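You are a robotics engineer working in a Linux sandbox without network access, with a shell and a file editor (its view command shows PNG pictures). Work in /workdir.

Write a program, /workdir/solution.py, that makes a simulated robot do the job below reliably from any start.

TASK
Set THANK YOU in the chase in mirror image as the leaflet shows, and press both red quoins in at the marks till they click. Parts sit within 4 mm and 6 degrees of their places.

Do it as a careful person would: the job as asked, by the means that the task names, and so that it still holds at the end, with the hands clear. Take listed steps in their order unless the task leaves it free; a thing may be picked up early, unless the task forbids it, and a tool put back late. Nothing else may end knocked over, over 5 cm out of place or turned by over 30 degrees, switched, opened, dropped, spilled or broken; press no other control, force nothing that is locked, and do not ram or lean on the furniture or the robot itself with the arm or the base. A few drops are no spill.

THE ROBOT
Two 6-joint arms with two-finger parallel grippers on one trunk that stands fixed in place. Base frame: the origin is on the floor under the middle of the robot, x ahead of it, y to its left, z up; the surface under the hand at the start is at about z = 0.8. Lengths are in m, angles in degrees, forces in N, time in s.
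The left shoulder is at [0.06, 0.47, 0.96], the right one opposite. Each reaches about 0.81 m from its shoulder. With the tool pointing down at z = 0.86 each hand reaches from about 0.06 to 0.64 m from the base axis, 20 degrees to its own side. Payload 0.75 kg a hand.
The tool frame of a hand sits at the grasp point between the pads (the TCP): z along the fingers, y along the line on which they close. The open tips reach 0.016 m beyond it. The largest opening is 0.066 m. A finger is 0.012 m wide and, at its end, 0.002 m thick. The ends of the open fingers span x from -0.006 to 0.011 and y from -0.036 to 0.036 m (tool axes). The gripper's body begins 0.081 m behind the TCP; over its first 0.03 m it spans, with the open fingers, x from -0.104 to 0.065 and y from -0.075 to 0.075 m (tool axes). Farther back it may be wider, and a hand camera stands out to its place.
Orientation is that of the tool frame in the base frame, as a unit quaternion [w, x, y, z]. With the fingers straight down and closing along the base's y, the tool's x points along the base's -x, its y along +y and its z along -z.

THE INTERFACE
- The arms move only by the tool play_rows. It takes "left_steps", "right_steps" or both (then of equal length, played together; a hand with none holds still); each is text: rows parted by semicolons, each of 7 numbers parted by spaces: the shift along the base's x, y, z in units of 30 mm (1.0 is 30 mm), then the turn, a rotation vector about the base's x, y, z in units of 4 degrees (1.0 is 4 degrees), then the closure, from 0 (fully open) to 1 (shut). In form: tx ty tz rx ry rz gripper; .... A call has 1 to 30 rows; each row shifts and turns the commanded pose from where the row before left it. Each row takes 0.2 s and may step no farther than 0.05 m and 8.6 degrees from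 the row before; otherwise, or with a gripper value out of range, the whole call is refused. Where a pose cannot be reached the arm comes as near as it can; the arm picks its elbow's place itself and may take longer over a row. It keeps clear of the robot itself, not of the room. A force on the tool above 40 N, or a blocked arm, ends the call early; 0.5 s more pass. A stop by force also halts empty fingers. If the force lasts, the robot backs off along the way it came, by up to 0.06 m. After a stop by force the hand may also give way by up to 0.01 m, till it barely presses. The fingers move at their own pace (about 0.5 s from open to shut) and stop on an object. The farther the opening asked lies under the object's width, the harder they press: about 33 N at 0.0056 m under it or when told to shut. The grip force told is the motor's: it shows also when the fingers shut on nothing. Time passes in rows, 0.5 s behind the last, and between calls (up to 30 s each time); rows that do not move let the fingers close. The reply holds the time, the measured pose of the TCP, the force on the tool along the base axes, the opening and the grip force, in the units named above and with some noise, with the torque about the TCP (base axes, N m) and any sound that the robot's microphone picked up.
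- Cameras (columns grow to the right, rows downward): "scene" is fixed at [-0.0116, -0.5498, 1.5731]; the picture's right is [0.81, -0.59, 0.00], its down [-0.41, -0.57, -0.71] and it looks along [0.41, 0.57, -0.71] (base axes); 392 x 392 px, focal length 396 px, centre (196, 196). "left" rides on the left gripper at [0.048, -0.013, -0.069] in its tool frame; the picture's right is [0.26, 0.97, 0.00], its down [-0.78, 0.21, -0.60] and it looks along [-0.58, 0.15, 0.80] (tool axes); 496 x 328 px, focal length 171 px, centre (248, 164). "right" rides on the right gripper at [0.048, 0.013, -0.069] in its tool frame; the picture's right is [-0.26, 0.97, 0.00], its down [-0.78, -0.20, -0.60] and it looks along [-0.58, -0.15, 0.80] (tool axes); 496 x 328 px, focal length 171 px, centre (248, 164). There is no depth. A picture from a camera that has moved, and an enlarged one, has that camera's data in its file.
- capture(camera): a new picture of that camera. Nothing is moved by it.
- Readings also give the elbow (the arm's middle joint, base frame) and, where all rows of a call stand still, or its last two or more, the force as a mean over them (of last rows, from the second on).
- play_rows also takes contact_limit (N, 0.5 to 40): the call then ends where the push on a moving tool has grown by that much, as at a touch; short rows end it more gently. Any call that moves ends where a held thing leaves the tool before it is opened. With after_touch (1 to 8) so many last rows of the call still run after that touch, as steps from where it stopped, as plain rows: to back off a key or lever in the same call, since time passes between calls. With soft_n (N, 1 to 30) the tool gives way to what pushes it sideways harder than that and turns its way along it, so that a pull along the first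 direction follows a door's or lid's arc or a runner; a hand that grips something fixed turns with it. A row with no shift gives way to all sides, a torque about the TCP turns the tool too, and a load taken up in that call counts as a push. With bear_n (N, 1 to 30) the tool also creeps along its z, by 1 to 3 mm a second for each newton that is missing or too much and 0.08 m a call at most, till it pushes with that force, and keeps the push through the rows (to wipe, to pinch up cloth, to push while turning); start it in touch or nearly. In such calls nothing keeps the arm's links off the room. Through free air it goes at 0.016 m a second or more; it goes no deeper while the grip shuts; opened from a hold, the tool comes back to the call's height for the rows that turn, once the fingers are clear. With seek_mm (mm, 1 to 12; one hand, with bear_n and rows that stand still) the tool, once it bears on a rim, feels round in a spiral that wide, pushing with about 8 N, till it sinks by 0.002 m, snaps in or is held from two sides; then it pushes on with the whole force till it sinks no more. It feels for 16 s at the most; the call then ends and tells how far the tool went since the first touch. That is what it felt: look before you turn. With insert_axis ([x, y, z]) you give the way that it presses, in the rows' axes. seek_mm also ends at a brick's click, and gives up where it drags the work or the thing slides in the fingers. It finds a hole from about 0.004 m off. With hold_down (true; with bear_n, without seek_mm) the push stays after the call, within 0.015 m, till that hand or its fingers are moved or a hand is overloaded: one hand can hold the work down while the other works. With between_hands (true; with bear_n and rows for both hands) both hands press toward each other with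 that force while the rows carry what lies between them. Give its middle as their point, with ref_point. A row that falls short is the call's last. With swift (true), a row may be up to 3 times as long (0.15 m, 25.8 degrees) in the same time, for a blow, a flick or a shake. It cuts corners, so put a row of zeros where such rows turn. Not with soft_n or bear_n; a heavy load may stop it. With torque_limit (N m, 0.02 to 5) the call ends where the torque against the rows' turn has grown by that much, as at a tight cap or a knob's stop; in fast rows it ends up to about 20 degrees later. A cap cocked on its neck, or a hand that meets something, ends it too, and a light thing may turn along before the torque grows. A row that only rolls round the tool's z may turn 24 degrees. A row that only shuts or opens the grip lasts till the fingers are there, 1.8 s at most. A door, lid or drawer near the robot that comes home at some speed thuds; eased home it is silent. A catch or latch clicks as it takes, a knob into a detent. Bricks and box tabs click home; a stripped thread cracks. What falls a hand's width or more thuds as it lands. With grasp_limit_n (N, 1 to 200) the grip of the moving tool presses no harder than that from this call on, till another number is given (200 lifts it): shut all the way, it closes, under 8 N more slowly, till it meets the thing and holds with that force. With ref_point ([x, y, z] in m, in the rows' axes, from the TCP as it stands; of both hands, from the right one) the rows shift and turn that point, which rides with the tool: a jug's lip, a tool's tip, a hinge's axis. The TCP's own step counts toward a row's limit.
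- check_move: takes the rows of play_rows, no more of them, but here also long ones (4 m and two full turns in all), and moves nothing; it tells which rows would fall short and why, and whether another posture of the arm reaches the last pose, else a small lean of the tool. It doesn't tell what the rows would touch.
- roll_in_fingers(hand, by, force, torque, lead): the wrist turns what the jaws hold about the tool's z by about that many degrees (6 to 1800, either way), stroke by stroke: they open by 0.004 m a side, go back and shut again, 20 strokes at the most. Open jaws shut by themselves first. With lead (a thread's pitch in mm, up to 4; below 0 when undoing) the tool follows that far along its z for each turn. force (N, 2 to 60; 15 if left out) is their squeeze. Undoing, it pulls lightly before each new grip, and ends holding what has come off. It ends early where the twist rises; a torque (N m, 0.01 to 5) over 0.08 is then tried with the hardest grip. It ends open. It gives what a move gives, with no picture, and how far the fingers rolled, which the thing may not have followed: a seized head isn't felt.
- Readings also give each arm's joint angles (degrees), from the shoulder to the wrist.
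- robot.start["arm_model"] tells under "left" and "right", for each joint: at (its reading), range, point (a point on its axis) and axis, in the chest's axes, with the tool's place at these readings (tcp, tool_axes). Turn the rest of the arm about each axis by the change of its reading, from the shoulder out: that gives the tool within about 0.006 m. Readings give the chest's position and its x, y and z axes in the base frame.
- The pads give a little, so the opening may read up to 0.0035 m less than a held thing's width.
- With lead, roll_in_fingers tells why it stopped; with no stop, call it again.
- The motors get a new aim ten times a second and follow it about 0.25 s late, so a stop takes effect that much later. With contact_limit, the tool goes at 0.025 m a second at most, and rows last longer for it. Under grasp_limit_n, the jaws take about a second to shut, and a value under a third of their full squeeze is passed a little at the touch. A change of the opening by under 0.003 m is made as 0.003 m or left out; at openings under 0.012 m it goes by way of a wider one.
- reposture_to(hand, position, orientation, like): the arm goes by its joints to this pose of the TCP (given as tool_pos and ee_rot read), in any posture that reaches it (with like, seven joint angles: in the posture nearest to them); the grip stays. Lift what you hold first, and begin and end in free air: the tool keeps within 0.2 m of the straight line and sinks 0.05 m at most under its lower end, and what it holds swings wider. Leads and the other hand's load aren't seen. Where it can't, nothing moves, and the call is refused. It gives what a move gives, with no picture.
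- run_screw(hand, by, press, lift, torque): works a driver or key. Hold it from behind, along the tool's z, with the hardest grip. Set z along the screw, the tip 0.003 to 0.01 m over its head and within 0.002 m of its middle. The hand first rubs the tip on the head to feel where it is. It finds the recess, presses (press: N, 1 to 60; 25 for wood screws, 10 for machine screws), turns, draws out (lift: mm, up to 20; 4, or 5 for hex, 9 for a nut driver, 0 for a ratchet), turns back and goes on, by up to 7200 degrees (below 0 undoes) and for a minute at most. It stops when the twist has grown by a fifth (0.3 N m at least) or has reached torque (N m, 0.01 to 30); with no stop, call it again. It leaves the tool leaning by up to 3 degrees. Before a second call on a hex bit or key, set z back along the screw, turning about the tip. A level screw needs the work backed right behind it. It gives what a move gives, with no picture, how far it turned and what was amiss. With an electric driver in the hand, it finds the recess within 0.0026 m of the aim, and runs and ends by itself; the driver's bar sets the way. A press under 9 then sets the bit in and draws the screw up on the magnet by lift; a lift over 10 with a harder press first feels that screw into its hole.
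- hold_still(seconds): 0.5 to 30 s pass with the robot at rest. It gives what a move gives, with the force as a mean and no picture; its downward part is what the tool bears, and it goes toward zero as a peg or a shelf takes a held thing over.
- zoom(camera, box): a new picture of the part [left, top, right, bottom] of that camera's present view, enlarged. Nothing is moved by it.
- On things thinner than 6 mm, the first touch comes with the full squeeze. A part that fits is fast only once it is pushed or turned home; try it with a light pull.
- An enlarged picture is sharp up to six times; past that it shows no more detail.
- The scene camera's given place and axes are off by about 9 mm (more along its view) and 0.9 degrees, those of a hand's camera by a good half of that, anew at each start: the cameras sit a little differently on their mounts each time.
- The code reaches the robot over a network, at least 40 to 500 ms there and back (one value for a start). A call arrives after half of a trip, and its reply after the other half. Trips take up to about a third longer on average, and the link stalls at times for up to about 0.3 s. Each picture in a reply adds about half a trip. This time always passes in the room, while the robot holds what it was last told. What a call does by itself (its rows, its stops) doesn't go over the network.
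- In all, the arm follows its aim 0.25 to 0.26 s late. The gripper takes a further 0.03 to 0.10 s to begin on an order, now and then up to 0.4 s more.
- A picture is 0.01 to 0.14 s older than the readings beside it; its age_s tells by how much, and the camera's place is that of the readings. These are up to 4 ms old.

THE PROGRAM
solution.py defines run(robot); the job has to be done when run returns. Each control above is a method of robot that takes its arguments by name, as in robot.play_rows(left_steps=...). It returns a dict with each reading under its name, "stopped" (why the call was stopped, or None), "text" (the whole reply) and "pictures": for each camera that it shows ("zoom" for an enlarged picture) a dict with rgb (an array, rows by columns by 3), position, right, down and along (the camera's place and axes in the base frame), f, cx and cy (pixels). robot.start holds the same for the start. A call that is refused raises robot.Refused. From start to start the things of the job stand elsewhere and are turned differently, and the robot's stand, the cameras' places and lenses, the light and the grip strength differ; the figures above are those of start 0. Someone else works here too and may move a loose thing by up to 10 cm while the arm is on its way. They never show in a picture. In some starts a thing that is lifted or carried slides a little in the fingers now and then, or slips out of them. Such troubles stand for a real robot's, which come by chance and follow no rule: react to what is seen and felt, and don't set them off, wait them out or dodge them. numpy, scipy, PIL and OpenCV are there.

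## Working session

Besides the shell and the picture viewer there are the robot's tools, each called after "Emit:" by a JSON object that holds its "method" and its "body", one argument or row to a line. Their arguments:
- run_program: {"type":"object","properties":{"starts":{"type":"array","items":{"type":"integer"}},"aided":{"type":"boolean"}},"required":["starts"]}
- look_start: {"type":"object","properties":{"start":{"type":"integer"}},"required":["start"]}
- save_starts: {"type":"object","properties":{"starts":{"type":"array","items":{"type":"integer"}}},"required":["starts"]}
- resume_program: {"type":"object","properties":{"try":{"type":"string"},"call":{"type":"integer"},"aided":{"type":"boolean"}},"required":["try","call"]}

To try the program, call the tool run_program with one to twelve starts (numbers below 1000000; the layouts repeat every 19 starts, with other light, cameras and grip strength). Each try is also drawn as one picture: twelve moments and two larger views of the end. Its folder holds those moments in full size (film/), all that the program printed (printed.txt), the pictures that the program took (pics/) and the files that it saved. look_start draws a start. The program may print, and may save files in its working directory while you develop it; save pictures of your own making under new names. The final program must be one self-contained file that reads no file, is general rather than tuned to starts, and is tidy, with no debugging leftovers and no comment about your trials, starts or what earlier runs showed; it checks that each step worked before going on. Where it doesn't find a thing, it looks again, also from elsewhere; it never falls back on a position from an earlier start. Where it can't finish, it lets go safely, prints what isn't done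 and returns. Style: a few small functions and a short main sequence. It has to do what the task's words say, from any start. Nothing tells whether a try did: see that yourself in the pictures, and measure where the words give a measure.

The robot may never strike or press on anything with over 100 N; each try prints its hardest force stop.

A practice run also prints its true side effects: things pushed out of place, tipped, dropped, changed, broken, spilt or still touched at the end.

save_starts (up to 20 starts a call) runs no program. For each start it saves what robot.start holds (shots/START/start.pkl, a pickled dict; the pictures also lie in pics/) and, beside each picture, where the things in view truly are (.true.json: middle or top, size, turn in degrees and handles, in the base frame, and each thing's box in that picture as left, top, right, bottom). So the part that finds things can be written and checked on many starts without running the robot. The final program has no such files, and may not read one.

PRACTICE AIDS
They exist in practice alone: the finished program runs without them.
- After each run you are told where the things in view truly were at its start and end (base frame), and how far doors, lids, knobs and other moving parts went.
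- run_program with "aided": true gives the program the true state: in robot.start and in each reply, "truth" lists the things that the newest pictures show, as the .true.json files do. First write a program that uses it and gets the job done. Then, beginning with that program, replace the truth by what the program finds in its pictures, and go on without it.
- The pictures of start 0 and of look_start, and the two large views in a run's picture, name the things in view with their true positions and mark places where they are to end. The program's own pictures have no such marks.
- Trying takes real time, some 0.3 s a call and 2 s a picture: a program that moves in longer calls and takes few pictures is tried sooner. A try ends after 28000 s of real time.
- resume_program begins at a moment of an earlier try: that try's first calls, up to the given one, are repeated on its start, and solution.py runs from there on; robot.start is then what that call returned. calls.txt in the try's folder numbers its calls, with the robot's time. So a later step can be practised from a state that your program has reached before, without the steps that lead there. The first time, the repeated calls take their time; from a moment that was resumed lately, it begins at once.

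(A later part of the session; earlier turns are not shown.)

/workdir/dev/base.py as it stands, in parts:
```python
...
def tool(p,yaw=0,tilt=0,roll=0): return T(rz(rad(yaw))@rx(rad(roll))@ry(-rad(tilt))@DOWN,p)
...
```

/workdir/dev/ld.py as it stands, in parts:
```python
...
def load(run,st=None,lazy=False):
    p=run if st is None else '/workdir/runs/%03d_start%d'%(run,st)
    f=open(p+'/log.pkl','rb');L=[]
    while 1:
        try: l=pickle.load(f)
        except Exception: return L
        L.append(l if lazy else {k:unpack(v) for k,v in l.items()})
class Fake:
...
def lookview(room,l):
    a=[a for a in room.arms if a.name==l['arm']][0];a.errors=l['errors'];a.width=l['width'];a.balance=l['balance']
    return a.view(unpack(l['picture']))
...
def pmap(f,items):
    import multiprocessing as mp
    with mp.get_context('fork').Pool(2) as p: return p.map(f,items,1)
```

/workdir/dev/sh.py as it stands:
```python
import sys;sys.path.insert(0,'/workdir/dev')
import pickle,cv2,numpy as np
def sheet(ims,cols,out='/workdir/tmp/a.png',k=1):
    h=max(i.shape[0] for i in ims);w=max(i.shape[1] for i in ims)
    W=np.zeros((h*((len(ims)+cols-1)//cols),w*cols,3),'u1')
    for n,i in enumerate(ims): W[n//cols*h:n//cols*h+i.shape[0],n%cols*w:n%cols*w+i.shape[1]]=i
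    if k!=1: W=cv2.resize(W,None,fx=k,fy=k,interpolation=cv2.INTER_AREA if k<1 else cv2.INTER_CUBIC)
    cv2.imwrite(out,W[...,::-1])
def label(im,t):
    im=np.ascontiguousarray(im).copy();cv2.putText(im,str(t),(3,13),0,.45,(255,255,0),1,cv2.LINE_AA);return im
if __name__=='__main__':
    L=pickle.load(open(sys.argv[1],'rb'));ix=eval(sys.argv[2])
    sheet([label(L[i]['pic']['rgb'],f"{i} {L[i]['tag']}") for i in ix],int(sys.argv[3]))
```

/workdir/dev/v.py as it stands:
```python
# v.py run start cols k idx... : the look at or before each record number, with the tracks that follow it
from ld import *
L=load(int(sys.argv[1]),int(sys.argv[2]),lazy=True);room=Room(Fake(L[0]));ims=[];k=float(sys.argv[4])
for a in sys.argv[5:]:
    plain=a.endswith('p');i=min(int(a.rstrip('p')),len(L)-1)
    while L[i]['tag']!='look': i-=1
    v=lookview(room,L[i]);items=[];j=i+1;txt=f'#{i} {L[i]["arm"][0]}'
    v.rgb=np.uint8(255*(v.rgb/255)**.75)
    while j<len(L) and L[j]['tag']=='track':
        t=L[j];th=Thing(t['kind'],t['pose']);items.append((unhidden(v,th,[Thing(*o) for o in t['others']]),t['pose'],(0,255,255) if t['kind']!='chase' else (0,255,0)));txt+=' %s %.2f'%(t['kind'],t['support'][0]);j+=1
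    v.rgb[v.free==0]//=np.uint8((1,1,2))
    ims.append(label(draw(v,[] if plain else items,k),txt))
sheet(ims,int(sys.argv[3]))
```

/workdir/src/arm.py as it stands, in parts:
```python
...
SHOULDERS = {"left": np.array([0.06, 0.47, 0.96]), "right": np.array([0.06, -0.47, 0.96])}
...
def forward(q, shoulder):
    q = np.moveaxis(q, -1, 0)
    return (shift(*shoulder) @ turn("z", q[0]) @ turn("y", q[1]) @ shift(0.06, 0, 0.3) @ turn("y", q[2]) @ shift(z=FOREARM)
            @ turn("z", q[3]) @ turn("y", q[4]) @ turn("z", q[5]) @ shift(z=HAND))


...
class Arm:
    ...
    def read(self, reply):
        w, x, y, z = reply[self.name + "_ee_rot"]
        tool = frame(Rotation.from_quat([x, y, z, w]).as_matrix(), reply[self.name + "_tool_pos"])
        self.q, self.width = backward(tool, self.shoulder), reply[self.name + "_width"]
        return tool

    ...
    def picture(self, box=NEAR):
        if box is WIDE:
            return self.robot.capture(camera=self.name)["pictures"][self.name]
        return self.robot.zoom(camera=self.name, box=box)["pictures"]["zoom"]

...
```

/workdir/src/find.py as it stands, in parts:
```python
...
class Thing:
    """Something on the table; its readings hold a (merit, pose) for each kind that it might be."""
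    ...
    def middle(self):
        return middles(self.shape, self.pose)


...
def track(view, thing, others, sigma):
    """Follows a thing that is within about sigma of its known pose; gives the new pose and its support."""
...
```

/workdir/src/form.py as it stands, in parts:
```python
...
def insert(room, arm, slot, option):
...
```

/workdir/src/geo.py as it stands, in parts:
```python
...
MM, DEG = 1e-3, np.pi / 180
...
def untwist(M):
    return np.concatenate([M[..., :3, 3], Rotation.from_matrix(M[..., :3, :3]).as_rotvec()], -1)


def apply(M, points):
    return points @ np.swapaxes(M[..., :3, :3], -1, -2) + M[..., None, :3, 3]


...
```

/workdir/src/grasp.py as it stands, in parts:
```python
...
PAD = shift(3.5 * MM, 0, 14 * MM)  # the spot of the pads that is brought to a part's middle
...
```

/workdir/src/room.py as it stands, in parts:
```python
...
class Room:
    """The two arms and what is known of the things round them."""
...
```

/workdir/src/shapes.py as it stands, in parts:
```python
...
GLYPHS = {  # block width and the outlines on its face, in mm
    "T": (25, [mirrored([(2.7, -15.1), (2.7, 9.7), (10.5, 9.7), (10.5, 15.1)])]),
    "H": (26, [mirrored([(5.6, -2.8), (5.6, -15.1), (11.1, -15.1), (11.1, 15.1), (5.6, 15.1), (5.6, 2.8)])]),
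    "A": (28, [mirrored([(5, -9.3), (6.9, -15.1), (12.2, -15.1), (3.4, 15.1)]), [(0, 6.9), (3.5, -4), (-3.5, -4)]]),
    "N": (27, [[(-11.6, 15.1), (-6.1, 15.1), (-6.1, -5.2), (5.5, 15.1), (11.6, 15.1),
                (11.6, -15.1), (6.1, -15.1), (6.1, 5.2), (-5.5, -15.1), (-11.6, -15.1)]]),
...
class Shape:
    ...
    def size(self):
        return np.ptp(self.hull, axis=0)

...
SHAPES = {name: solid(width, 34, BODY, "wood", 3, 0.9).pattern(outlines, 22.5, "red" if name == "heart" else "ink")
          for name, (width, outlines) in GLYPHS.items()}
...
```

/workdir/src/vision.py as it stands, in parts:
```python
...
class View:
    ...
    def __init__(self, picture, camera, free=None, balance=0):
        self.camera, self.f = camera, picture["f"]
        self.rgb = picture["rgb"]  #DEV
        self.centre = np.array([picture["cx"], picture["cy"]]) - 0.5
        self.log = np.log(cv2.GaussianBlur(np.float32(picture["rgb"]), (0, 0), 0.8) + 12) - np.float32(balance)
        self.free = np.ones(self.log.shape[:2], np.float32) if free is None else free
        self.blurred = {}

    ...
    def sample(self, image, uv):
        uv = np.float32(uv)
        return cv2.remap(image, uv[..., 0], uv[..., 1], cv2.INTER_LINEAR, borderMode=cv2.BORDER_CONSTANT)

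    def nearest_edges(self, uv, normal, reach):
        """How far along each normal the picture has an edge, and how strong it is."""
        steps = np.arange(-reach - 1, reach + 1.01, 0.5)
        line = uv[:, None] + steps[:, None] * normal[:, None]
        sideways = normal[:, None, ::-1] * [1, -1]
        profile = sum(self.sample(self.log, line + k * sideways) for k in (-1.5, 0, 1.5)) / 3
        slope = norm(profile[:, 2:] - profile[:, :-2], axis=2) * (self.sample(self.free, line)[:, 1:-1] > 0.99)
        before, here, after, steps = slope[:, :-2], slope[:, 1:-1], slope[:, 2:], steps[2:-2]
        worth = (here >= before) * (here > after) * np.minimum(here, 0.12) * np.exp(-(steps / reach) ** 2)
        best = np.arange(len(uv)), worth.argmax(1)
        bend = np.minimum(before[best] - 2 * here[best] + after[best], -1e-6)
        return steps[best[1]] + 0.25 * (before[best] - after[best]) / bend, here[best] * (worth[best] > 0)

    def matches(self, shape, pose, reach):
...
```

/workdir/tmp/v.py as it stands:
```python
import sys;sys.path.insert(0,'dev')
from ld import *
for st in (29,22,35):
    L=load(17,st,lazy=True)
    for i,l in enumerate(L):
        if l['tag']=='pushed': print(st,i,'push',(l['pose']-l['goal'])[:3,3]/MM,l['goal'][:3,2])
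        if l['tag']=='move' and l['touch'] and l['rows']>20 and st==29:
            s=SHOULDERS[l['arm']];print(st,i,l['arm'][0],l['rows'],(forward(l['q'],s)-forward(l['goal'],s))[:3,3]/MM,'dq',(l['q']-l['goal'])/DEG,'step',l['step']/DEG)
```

View /workdir/tmp/a.png

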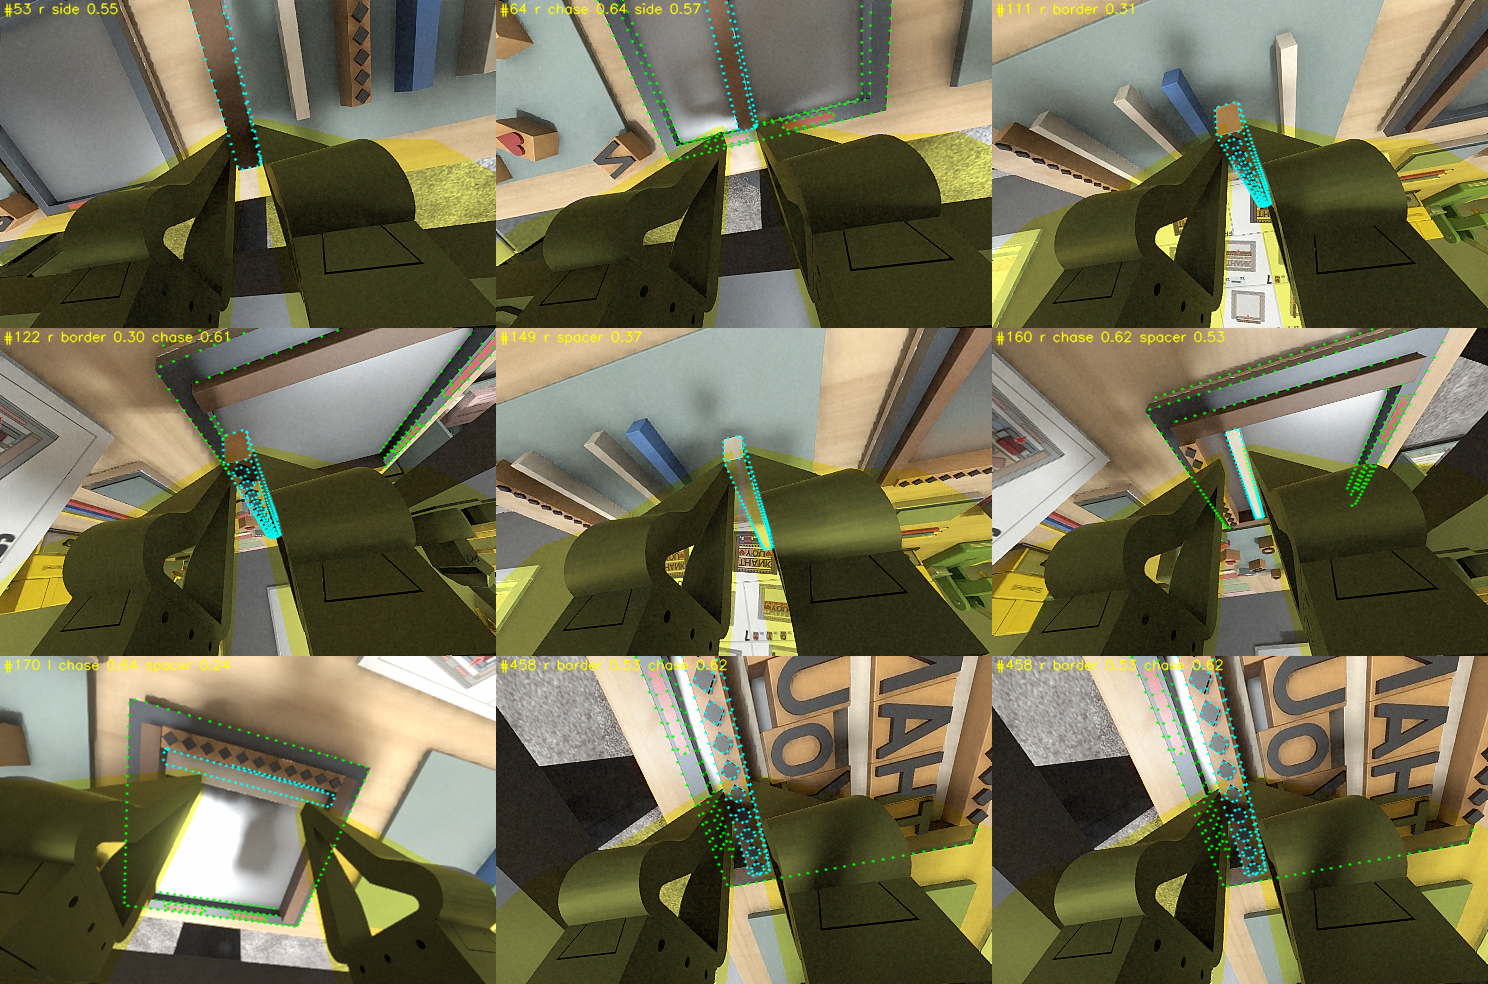

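```bash
cd /workdir; grep -e inserted -e placed runs/017_start29/notes.txt | cut -c7-150 | sed -n '14,44p'; grep track runs/017_start29/notes.txt | awk '{print $4}' | sort | uniq -c | head -3; grep 'track chase' runs/017_start29/notes.txt | head -3; tail -12 runs/017_start22/notes.txt | cut -c1-160; grep -e placed -e push runs/017_start22/notes.txt runs/017_start35/notes.txt | cut -c10-170
```

```text
#188 inserted T (0.000 0.016 0.000) [2.1621 3.5129 2.9805] [-2.1152  3.4778  2.7829  0.5654  0.1362 -0.1574]
#192 placed T [54.9352 24.0042  8.5124 -0.4594 -1.164  -0.3789] 0.540
#207 inserted H (0.000 0.016 0.000) [2.4411 2.19   1.9825] [-2.39    2.1531  1.6983  0.1729  1.0279 -0.1635]
#211 placed H [28.635  23.2974  7.8906  0.3527 -1.6309 -0.5331] 0.551
#226 inserted A (0.000 0.016 0.000) [2.9992 1.4938 2.819 ] [-2.6981  1.3896  2.6715  0.0976 -0.487   0.4249]
#230 placed A [ 1.9311 22.8225  8.2945 -0.9047 -1.5982  0.5758] 0.537
#245 inserted N (0.000 0.016 0.000) [2.2151 2.7883 0.8211] [ 2.1169 -2.4962  0.5801  0.5969 -0.2705  0.3285]
#249 placed N [-25.0239  24.408    7.468   -1.6627  -2.9837   0.3363] 0.516
#264 inserted K (0.000 0.016 0.000) [0.855  2.2744 3.4694] [ 0.7891  2.2697  2.4324  0.0749 -4.4763 -0.018 ]
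#268 placed K [-51.4252  23.2121   8.092   -0.9504  -1.5923  -0.6161] 0.510
#284 inserted spacer (0 0.036 0.000) [0.3203 1.1155 2.6148] [ 0.0501  0.9613  1.3421 -0.0159 -1.1036  0.1298]
#288 placed spacer [  0.4243 -21.218    8.024   -5.1631  -0.1551  -0.068 ] 0.571
#298 placed spacer [ 0.228  11.7498  8.783  12.5766 -0.2022  0.1165] 0.641
#313 inserted heart (0.000 0.020 0.000) [2.1262 2.077  3.3797] [-2.0221  1.9969  2.944   0.4666  1.3069  0.344 ]
#317 placed heart [ 55.1226 -24.1844   7.6543   0.9728  -4.0208   0.9014] 0.556
#332 inserted Y (0.000 0.020 0.000) [2.0699 3.3316 3.5573] [-1.4517  3.2784  3.1947 -0.0046 -1.5296  0.2227]
#336 placed Y [ 27.6219 -24.1184   7.9097  -0.069   -1.378    0.5683] 0.512
#351 inserted O (0.000 0.020 0.000) [1.3906 3.2255 1.1025] [-1.2387  3.1047  0.8635  0.2212  0.7329  0.5078]
#355 placed O [  0.92   -24.5495   7.6677  -2.5528  -2.4055   2.2479] 0.587
#370 inserted U (0.000 0.020 0.000) [1.625  2.6793 0.0833] [-1.2141  2.4374 -0.0084  0.0486 -0.2684  1.0536]
#374 placed U [-25.7496 -24.5707   7.9185  -2.8007  -0.5498   1.256 ] 0.536
#389 inserted heart (0.000 0.020 0.000) [2.6846 2.2935 2.9153] [-2.4963  2.0169  2.3083 -0.3867  2.1833  0.5934]
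#393 placed heart [-52.5659 -24.1784   7.9865   0.006    0.2775  -0.6026] 0.512
#409 inserted spacer (0 0.034 0.000) [1.6696 0.5953 4.0179] [-1.6657 -0.4912  3.859   0.1747  0.1248  0.0426]
#413 placed spacer [  0.4152 -59.4546   8.3512  11.5583  -0.4232  -0.5669] 0.617
#422 placed spacer [ -1.1833 -31.4456   8.3516  12.8113   0.1805  -0.2774] 0.375
#437 inserted border (0 0.018 0.000) [ 3.3866  2.313  12.4288] [ 3.1717 -1.3788 11.9646 -0.9272  0.318  -0.8072]
#445 inserted border (0 0.018 0.000) [ 2.8969  1.5768 12.0062] [ 2.7653 -1.134  11.5904 -1.2889  0.2382 -0.3802]
#453 inserted border (0 0.018 0.000) [ 2.99    1.0726 12.251 ] [ 2.6506 -0.4574 11.3009 -0.7377  0.7553 -0.5285]
#461 inserted border (0 0.018 0.000) [ 2.871   1.1414 11.7565] [ 2.6172 -0.6828 11.0067 -0.8525  0.5697 -0.3932]
aced = best_plan(room, slot, [(arm, part, Grips(grip[None], np.array([arm.width + 3 * MM]), np.zeros(1)))])[1].step()
      5 A
      5 H
      5 K
  245 #58 track chase [-0.6979  0.0975  0.6396  0.1903  0.0813  0.0163] (0.600 0.775 102.215)
  255 #62 track chase [-0.1928  0.1391  0.644   0.093  -0.0457 -0.0847] (0.581 0.776 87.468)
  261 #65 track chase [ 0.0685 -0.0211  0.5587  0.0571  0.0025  0.1588] (0.638 0.727 126.885)
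  File "solution.py", line 1466, in fill
    placed = best_plan(room, slot, [(arm, part, Grips(grip[None], np.array([arm.width + 3 * MM]), np.zeros(1)))])[1].step()
  File "solution.py", line 1435, in insert
    watch_chase(room, arm)
    ~~~~~~~~~~~^^^^^^^^^^^
  File "solution.py", line 1416, in watch_chase
    feel(room, arm, view, others + [room.chase])
    ~~~~^^^^^^^^^^^^^^^^^^^^^^^^^^^^^^^^^^^^^^^^
  File "solution.py", line 1234, in feel
    raise Trouble(f"the {part.kind} part is not in the fingers")
<run_path>.Trouble: the border part is not in the fingers

start22/notes.txt:  287 #66 placed side [-73.1326   2.1681   7.8269   0.1383   0.0991  89.7583] 0.166
start22/notes.txt:  334 #86 placed side [ 62.8373  -0.0956   8.0115  -0.3516   0.3208 -89.9792] 0.569
start22/notes.txt:  335 #86 push side left 0.581 0 0.066 [ 0.      0.2079 -0.9781] [-0.      0.9781  0.2079] 0.237
start22/notes.txt:  356 #96 placed side [ 73.6443   0.2017   8.6209  -0.9179   0.8113 -89.9461] 0.641
start22/notes.txt:    placed = best_plan(room, slot, [(arm, part, Grips(grip[None], np.array([arm.width + 3 * MM]), np.zeros(1)))])[1].step()
start35/notes.txt:  259 #71 placed side [19.0826 -0.8003  7.8584 -5.9873 -6.226  90.0823] 0.696
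start35/notes.txt:  259 #71 push side left 2.046 0 0.066 [ 0.     -0.309  -0.9511] [ 0.     -0.9511  0.309 ] 1.640
start35/notes.txt:  284 #81 placed side [-71.191    0.       7.9089  -2.2196  -1.9772  89.9652] 0.323
start35/notes.txt:  325 #101 placed side [ 62.6536  -0.2144   8.0198   2.9752  -2.488  -90.3275] 0.530
start35/notes.txt:  325 #101 push side left 0.891 0 0.066 [ 0.      0.309  -0.9511] [-0.      0.9511  0.309 ] 0.329
start35/notes.txt:  344 #111 placed side [ 73.5     -0.2169   8.3698   0.0214  -0.2843 -89.8892] 0.609
start35/notes.txt:    placed = best_plan(room, slot, [(arm, part, Grips(grip[None], np.array([arm.width + 3 * MM]), np.zeros(1)))])[1].step()
```

```bash
cd /workdir; grep -v travel runs/017_start22/notes.txt | sed -n '/side 0/,/side 1/p' | cut -c7-150; python3 dev/v.py 17 22 3 1 50 58 62 66 102 105
```

```text
#47 ===== side 0
#47 plan side left insert (2.307 1.147 2.231)
#49 track side [-0.1618 -0.8827 -0.3303 -0.9838 -1.6314  0.2191] (0.740 0.809 42.209)
#51 clasp side 14.600 [-0.5684  0.2356 -0.9141 -0.03   -0.4178  0.024 ]
```

View /workdir/tmp/a.png

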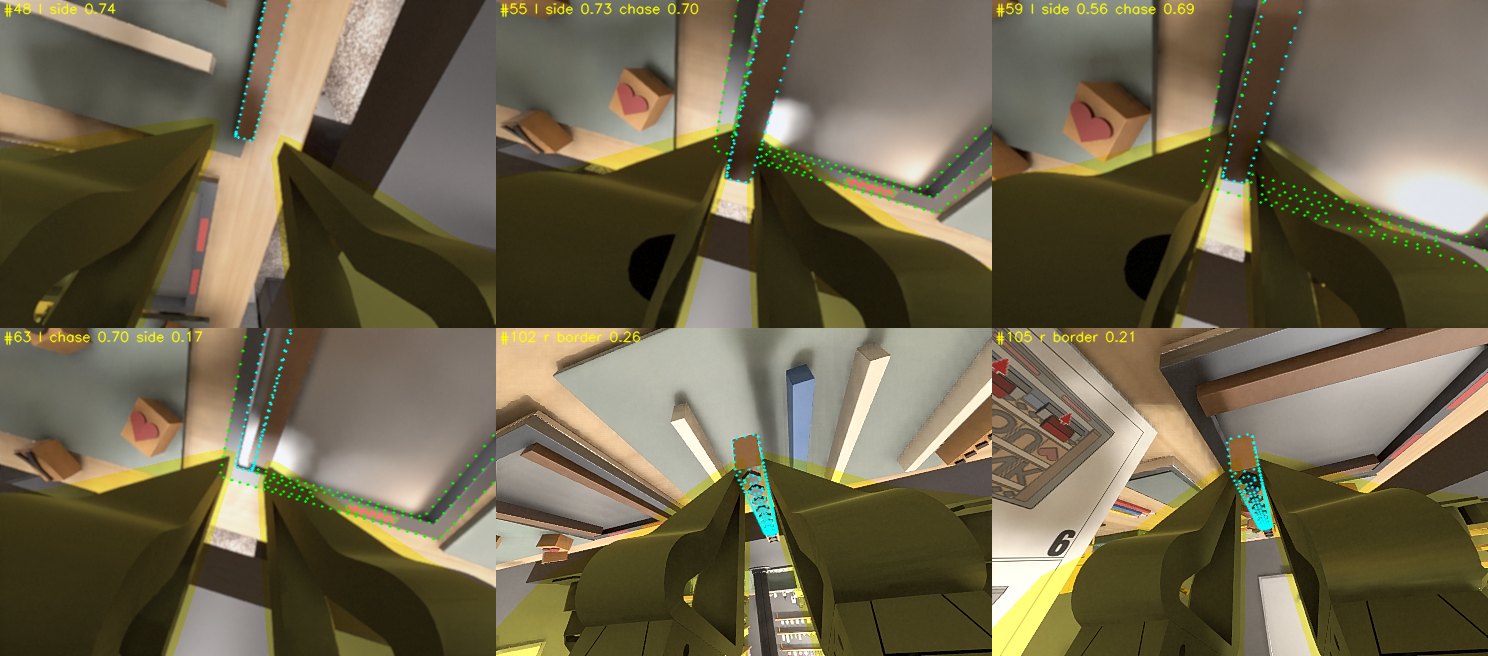

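```bash
cd /workdir; grep -v travel runs/017_start22/notes.txt | sed -n '/= side 0/,/= side 1/p' | cut -c7-150 | tail -n +5; cat > tmp/v.py <<'E'
import sys;sys.path.insert(0,'dev')
from ld import *
L=load(17,22,lazy=True)
for i in range(52,66):
    l=L[i]
    if l['tag']=='track' and l['kind']=='chase': C=l['pose']
for i in range(52,66):
    l=L[i]
    if l['tag']=='track' and l['kind']=='side': print(i,untwist(inv(C)@l['pose'])/np.repeat([MM,DEG],3))
    if l['tag']=='move': s=SHOULDERS[l['arm']];print(i,l['rows'],(forward(l['q'],s)-forward(l['goal'],s))[:3,3]/MM,'dq',(l['q']-l['goal'])/DEG,'step',l['step']/DEG)
E
python3 tmp/v.py
```

```text
#53 track side [-1.9752 -0.0183 -1.1946 -0.2034 -2.9109  0.6202] (0.724 0.661 29.389)
#54 plan side left insert (0.770)
#56 track side [-1.5733 -1.1521 -1.7636 -1.1636 -1.7728  0.6032] (0.733 0.711 31.304)
#57 track chase [ 0.0645 -0.5157 -0.1602  0.0964 -0.165   0.1616] (0.702 0.425 104.163)
#60 track side [-0.2451 -0.2234  0.9756  0.1241 -0.5945 -0.6139] (0.565 0.758 17.128)
#61 track chase [-0.3518 -0.8781 -0.6259  0.0968 -0.0517 -0.2241] (0.694 0.122 39.914)
#62 inserted side (0 0.000 0.175) [2.4726 1.2138 2.6945] [ 2.4341 -0.8251  1.8197  0.0084 -0.6501 -0.2876]
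#64 track chase [ 0.6015  0.8633  0.2347 -0.0084 -0.1046 -0.0496] (0.696 0.297 94.632)
#65 track side [ 2.1681 -0.3674 -0.1731  0.1512 -0.025  -0.2417] (0.166 -0.139 45.181)
#66 placed side [-73.1326   2.1681   7.8269   0.1383   0.0991  89.7583] 0.166
#66 ===== side 1
53 [ 209.76 -101.73   54.81   -0.41   -3.84   -0.07]
54 32 [-0.04 -0.49 -1.58] dq [-0.01  0.43 -0.36 -0.10  0.30 -0.01] step [ 0.00  3.87  4.66  0.50 -8.38 -1.68]
56 [-68.69  -3.53  40.47   3.75  10.72  89.93]
58 24 [ 2.04 -0.52  0.29] dq [ 0.15  0.19 -0.39  0.09  0.13  0.05] step [ 0.35 -0.99  1.62  0.14 -0.69  0.11]
60 [-75.47   1.99   9.49   8.46   7.33  89.46]
62 8 [ 1.25  0.19  0.04] dq [ 0.19  0.11 -0.20 -0.08  0.10  0.18] step [-0.81 -1.94 -2.05 -0.58  4.03  0.44]
65 [-73.13   2.17   7.83   0.14   0.10  89.76]
```

```bash
cd /workdir; cat > dev/t_inh.py <<'E'
# in-hand fits against the grip known from the pick
from ld import *
def one(a):
    run,st=a;L=load(run,st,lazy=True);room=Room(Fake(L[0]));out=[];G=None
    for i,l in enumerate(L):
        if l['tag']=='look': li=l;v=None
        if l['tag']=='track' and l['kind']!='chase':
            v=lookview(room,li);arm=[a for a in room.arms if a.name==li['arm']][0];tool=v.camera@inv(arm.mount)
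            held=norm(apply(inv(l['before'])@tool@PAD,np.zeros((1,3)))[0][1:]-SHAPES[l['kind']].middle[1:])<.018 and li['width']<SHAPES[l['kind']].size[1]+.001
            if not held: G=None;continue
            if G is None: G=inv(l['before'])@tool
            th=Thing(l['kind'],tool@inv(G));across=abs(G[:3,1])>.7;sg=np.r_[np.where(across,1,4)*MM,np.where(across,5,2)*DEG]*float(sys.argv[2])
            M,e=track(v,th,[Thing(*o) for o in l['others']],sg)
            out.append((l['kind'] in GLYPHS,l['kind'],i,np.r_[(inv(G@PAD)@inv(th.pose)@M@G@PAD)[:3,3]/MM,untwist(inv(G)@inv(th.pose)@M@G)[3:]/DEG],e))
    return out
R=sum(pmap(one,eval(sys.argv[1])),[])
for b in (0,1):
    X=np.array([np.r_[r[3],r[4]] for r in R if r[0]==b]);print('blocks' if b else 'sticks',len(X),'mean',X.mean(0),'sd',X.std(0))
if len(sys.argv)>3:
    for r in R: print(r[1:3],r[3],'%.2f'%r[4])
E
python3 dev/t_inh.py "[(17,22),(17,29),(17,35)]" 1
python3 - <<'E'
def sub(f,a,b):
    s=open(f).read();assert s.count(a)==1,(f,a,s.count(a));open(f,'w').write(s.replace(a,b))
sub('src/vision.py','''        self.log = np.log(cv2.GaussianBlur(np.float32(picture["rgb"]), (0, 0), 0.8) + 12) - np.float32(balance)
''','''        self.image = cv2.GaussianBlur(np.float32(picture["rgb"]), (0, 0), 0.8) + 12
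        self.log = np.log(self.image) - np.float32(balance)
''')
sub('src/vision.py','''        profile = sum(self.sample(self.log, line + k * sideways) for k in (-1.5, 0, 1.5)) / 3
        slope = norm(profile[:, 2:] - profile[:, :-2], axis=2) * (self.sample(self.free, line)[:, 1:-1] > 0.99)
        before, here, after, steps = slope[:, :-2], slope[:, 1:-1], slope[:, 2:], steps[2:-2]
        worth = (here >= before) * (here > after) * np.minimum(here, 0.12) * np.exp(-(steps / reach) ** 2)
        best = np.arange(len(uv)), worth.argmax(1)
        bend = np.minimum(before[best] - 2 * here[best] + after[best], -1e-6)
        return steps[best[1]] + 0.25 * (before[best] - after[best]) / bend, here[best] * (worth[best] > 0)
''','''        profile = sum(self.sample(self.image, line + k * sideways) for k in (-1.5, 0, 1.5)) + 1
        slope = norm((profile[:, 2:] - profile[:, :-2]) / profile.mean(1, keepdims=True), axis=2)
        before, here, after, steps = slope[:, :-2], slope[:, 1:-1], slope[:, 2:], steps[2:-2]
        free = self.sample(self.free, line) > 0.99
        strength = norm(np.log(profile[:, 3:-1] / profile[:, 1:-3]), axis=2) * (free[:, :-4] & free[:, 4:])
        worth = (here >= before) * (here > after) * np.minimum(strength, 0.12) * np.exp(-(steps / reach) ** 2)
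        best = np.arange(len(uv)), worth.argmax(1)
        bend = np.minimum(before[best] - 2 * here[best] + after[best], -1e-6)
        return steps[best[1]] + 0.25 * ((before[best] - after[best]) / bend).clip(-1, 1), strength[best] * (worth[best] > 0)
''')
E
python3 dev/t_inh.py "[(17,22),(17,29),(17,35)]" 1;  python3 dev/t_inh.py "[(17,22),(17,29),(17,35)]" 0.25
```

```text
sticks 45 mean [-0.43  0.04 -0.15  0.01 -0.01  0.13  0.50] sd [ 0.94  0.36  1.41  0.60  1.95  0.39  0.14]
blocks 30 mean [-0.15  0.13  0.20  0.12  0.40  0.26  0.56] sd [ 0.65  0.35  1.56  0.60  1.76  0.44  0.07]
sticks 45 mean [-0.34  0.02 -0.27  0.02 -0.27  0.02  0.50] sd [ 0.85  0.36  1.53  0.65  1.96  0.53  0.13]
blocks 30 mean [ 0.06 -0.03 -0.33 -0.10  0.30  0.22  0.56] sd [ 0.66  0.32  1.37  0.48  1.55  0.45  0.07]
sticks 45 mean [-0.19 -0.01 -0.31  0.03 -0.13  0.11  0.49] sd [ 0.41  0.28  0.53  0.13  0.66  0.19  0.14]
blocks 30 mean [-0.02 -0.00 -0.19 -0.03  0.14  0.03  0.55] sd [ 0.48  0.11  0.68  0.12  0.70  0.09  0.08]
```

```bash
cd /workdir && wc -l src/*.py && cat mk.sh && cat dev/m2.py dev/devlog.py
```

```text
  144 src/arm.py
  135 src/calib.py
  198 src/find.py
  244 src/form.py
   55 src/geo.py
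  195 src/grasp.py
  142 src/room.py
  173 src/shapes.py
   77 src/survey.py
  164 src/vision.py
 1527 total
#!/bin/bash
# mk.sh main.py : dev build (src modules + dev/devlog.py + the given main) -> solution.py
cd /workdir; M="geo shapes vision find arm room calib survey grasp form"
(cat src/geo.py dev/devlog.py; for f in $M; do [ $f != geo ] && [ -f src/$f.py ] && cat src/$f.py; done; cat "$@") | grep -v '#DEVIMPORT' > solution.py; python3 -c "import solution"
def press_test(room,part):
    arm=room.arms[0];arm.opening=0
    T=[shift(0,0,34.3*MM)@turn('z',y*DEG)@turn('y',np.pi+t*DEG)@shift(*-TIP) for y in range(0,360,30) for t in (0,10,-10,20,-20)]
    P=part.pose@np.array(T);P=P[np.argmin(effort(arm,P,lifted(P,.03)))];off=inv(room.chase.pose)@P
    room.travel(arm,lifted(P,.03));watch_chase(room,arm);P=room.chase.pose@off
    arm.move(lifted(P,.008),lifted(P,-.001),pace=.008,touch=True)
    for n in (8,16,30):
        r=arm.robot.play_rows(left_steps=';'.join(['0 0 0 0 0 0 1']*15),bear_n=n);arm.aim=arm.read(r)
        note('press',n,(inv(P)@arm.pose)[:3,3]/MM,r['stopped'],[l for l in r['text'].split('\n') if not l.startswith(('right','chest'))]);arm.look(WIDE)
        if 'click' in r['text']: break
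    arm.moves=0;arm.move(lifted(arm.pose,.04));arm.look(WIDE)
def run(robot):
    room=Room(robot)
    record('start',start={k:v for k,v in robot.start.items() if k!='pictures'},pics=[robot.start['pictures'][h] for h in SHOULDERS])
    try:
        calibrate(room)
        note('cal',room.chase.pose[:3,3],[a.errors for a in room.arms]);record('cal',chase=room.chase.pose)
        survey(room)
        for slot in form(room):
            note('=====',slot.kind,len(room.placed))
            part=fill(room,slot)
            if part.shape.size[0]>.1 and norm((inv(room.chase.pose@slot.pose)@part.pose)[:3,3])>MM: push_home(room,part,slot)
        for part in room.placed[-2:]: press_test(room,part)
    except Exception as e: note(traceback.format_exc());print('error',e)
    print(len(room.placed),round(time.time()-_T0))
import pickle,time,traceback
np.set_printoptions(precision=4,suppress=True,linewidth=200)
_T0=time.time();_LOG=None;_TXT=None;_N=[0]
def record(tag,**kw):
    global _LOG
    if _LOG is None: _LOG=open('log.pkl','wb')
    def pack(v):
        if isinstance(v,dict) and 'rgb' in v and not isinstance(v['rgb'],bytes): return dict(v,rgb=cv2.imencode('.png',np.asarray(v['rgb'],'u1'))[1].tobytes())
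        if isinstance(v,(list,tuple)): return [pack(a) for a in v]
        return v
    pickle.dump(dict(tag=tag,t=time.time()-_T0,**{k:pack(v) for k,v in kw.items()}),_LOG);_LOG.flush();_N[0]+=1
def note(*a):
    global _TXT
    if _TXT is None: _TXT=open('notes.txt','w')
    f=lambda v:'%.3f'%v if isinstance(v,(float,np.floating)) else '('+' '.join(f(x) for x in v)+')' if isinstance(v,(tuple,list)) else str(v)
    _TXT.write('%5.0f #%d '%(time.time()-_T0,_N[0])+' '.join(f(v) for v in a)+'\n');_TXT.flush()
```

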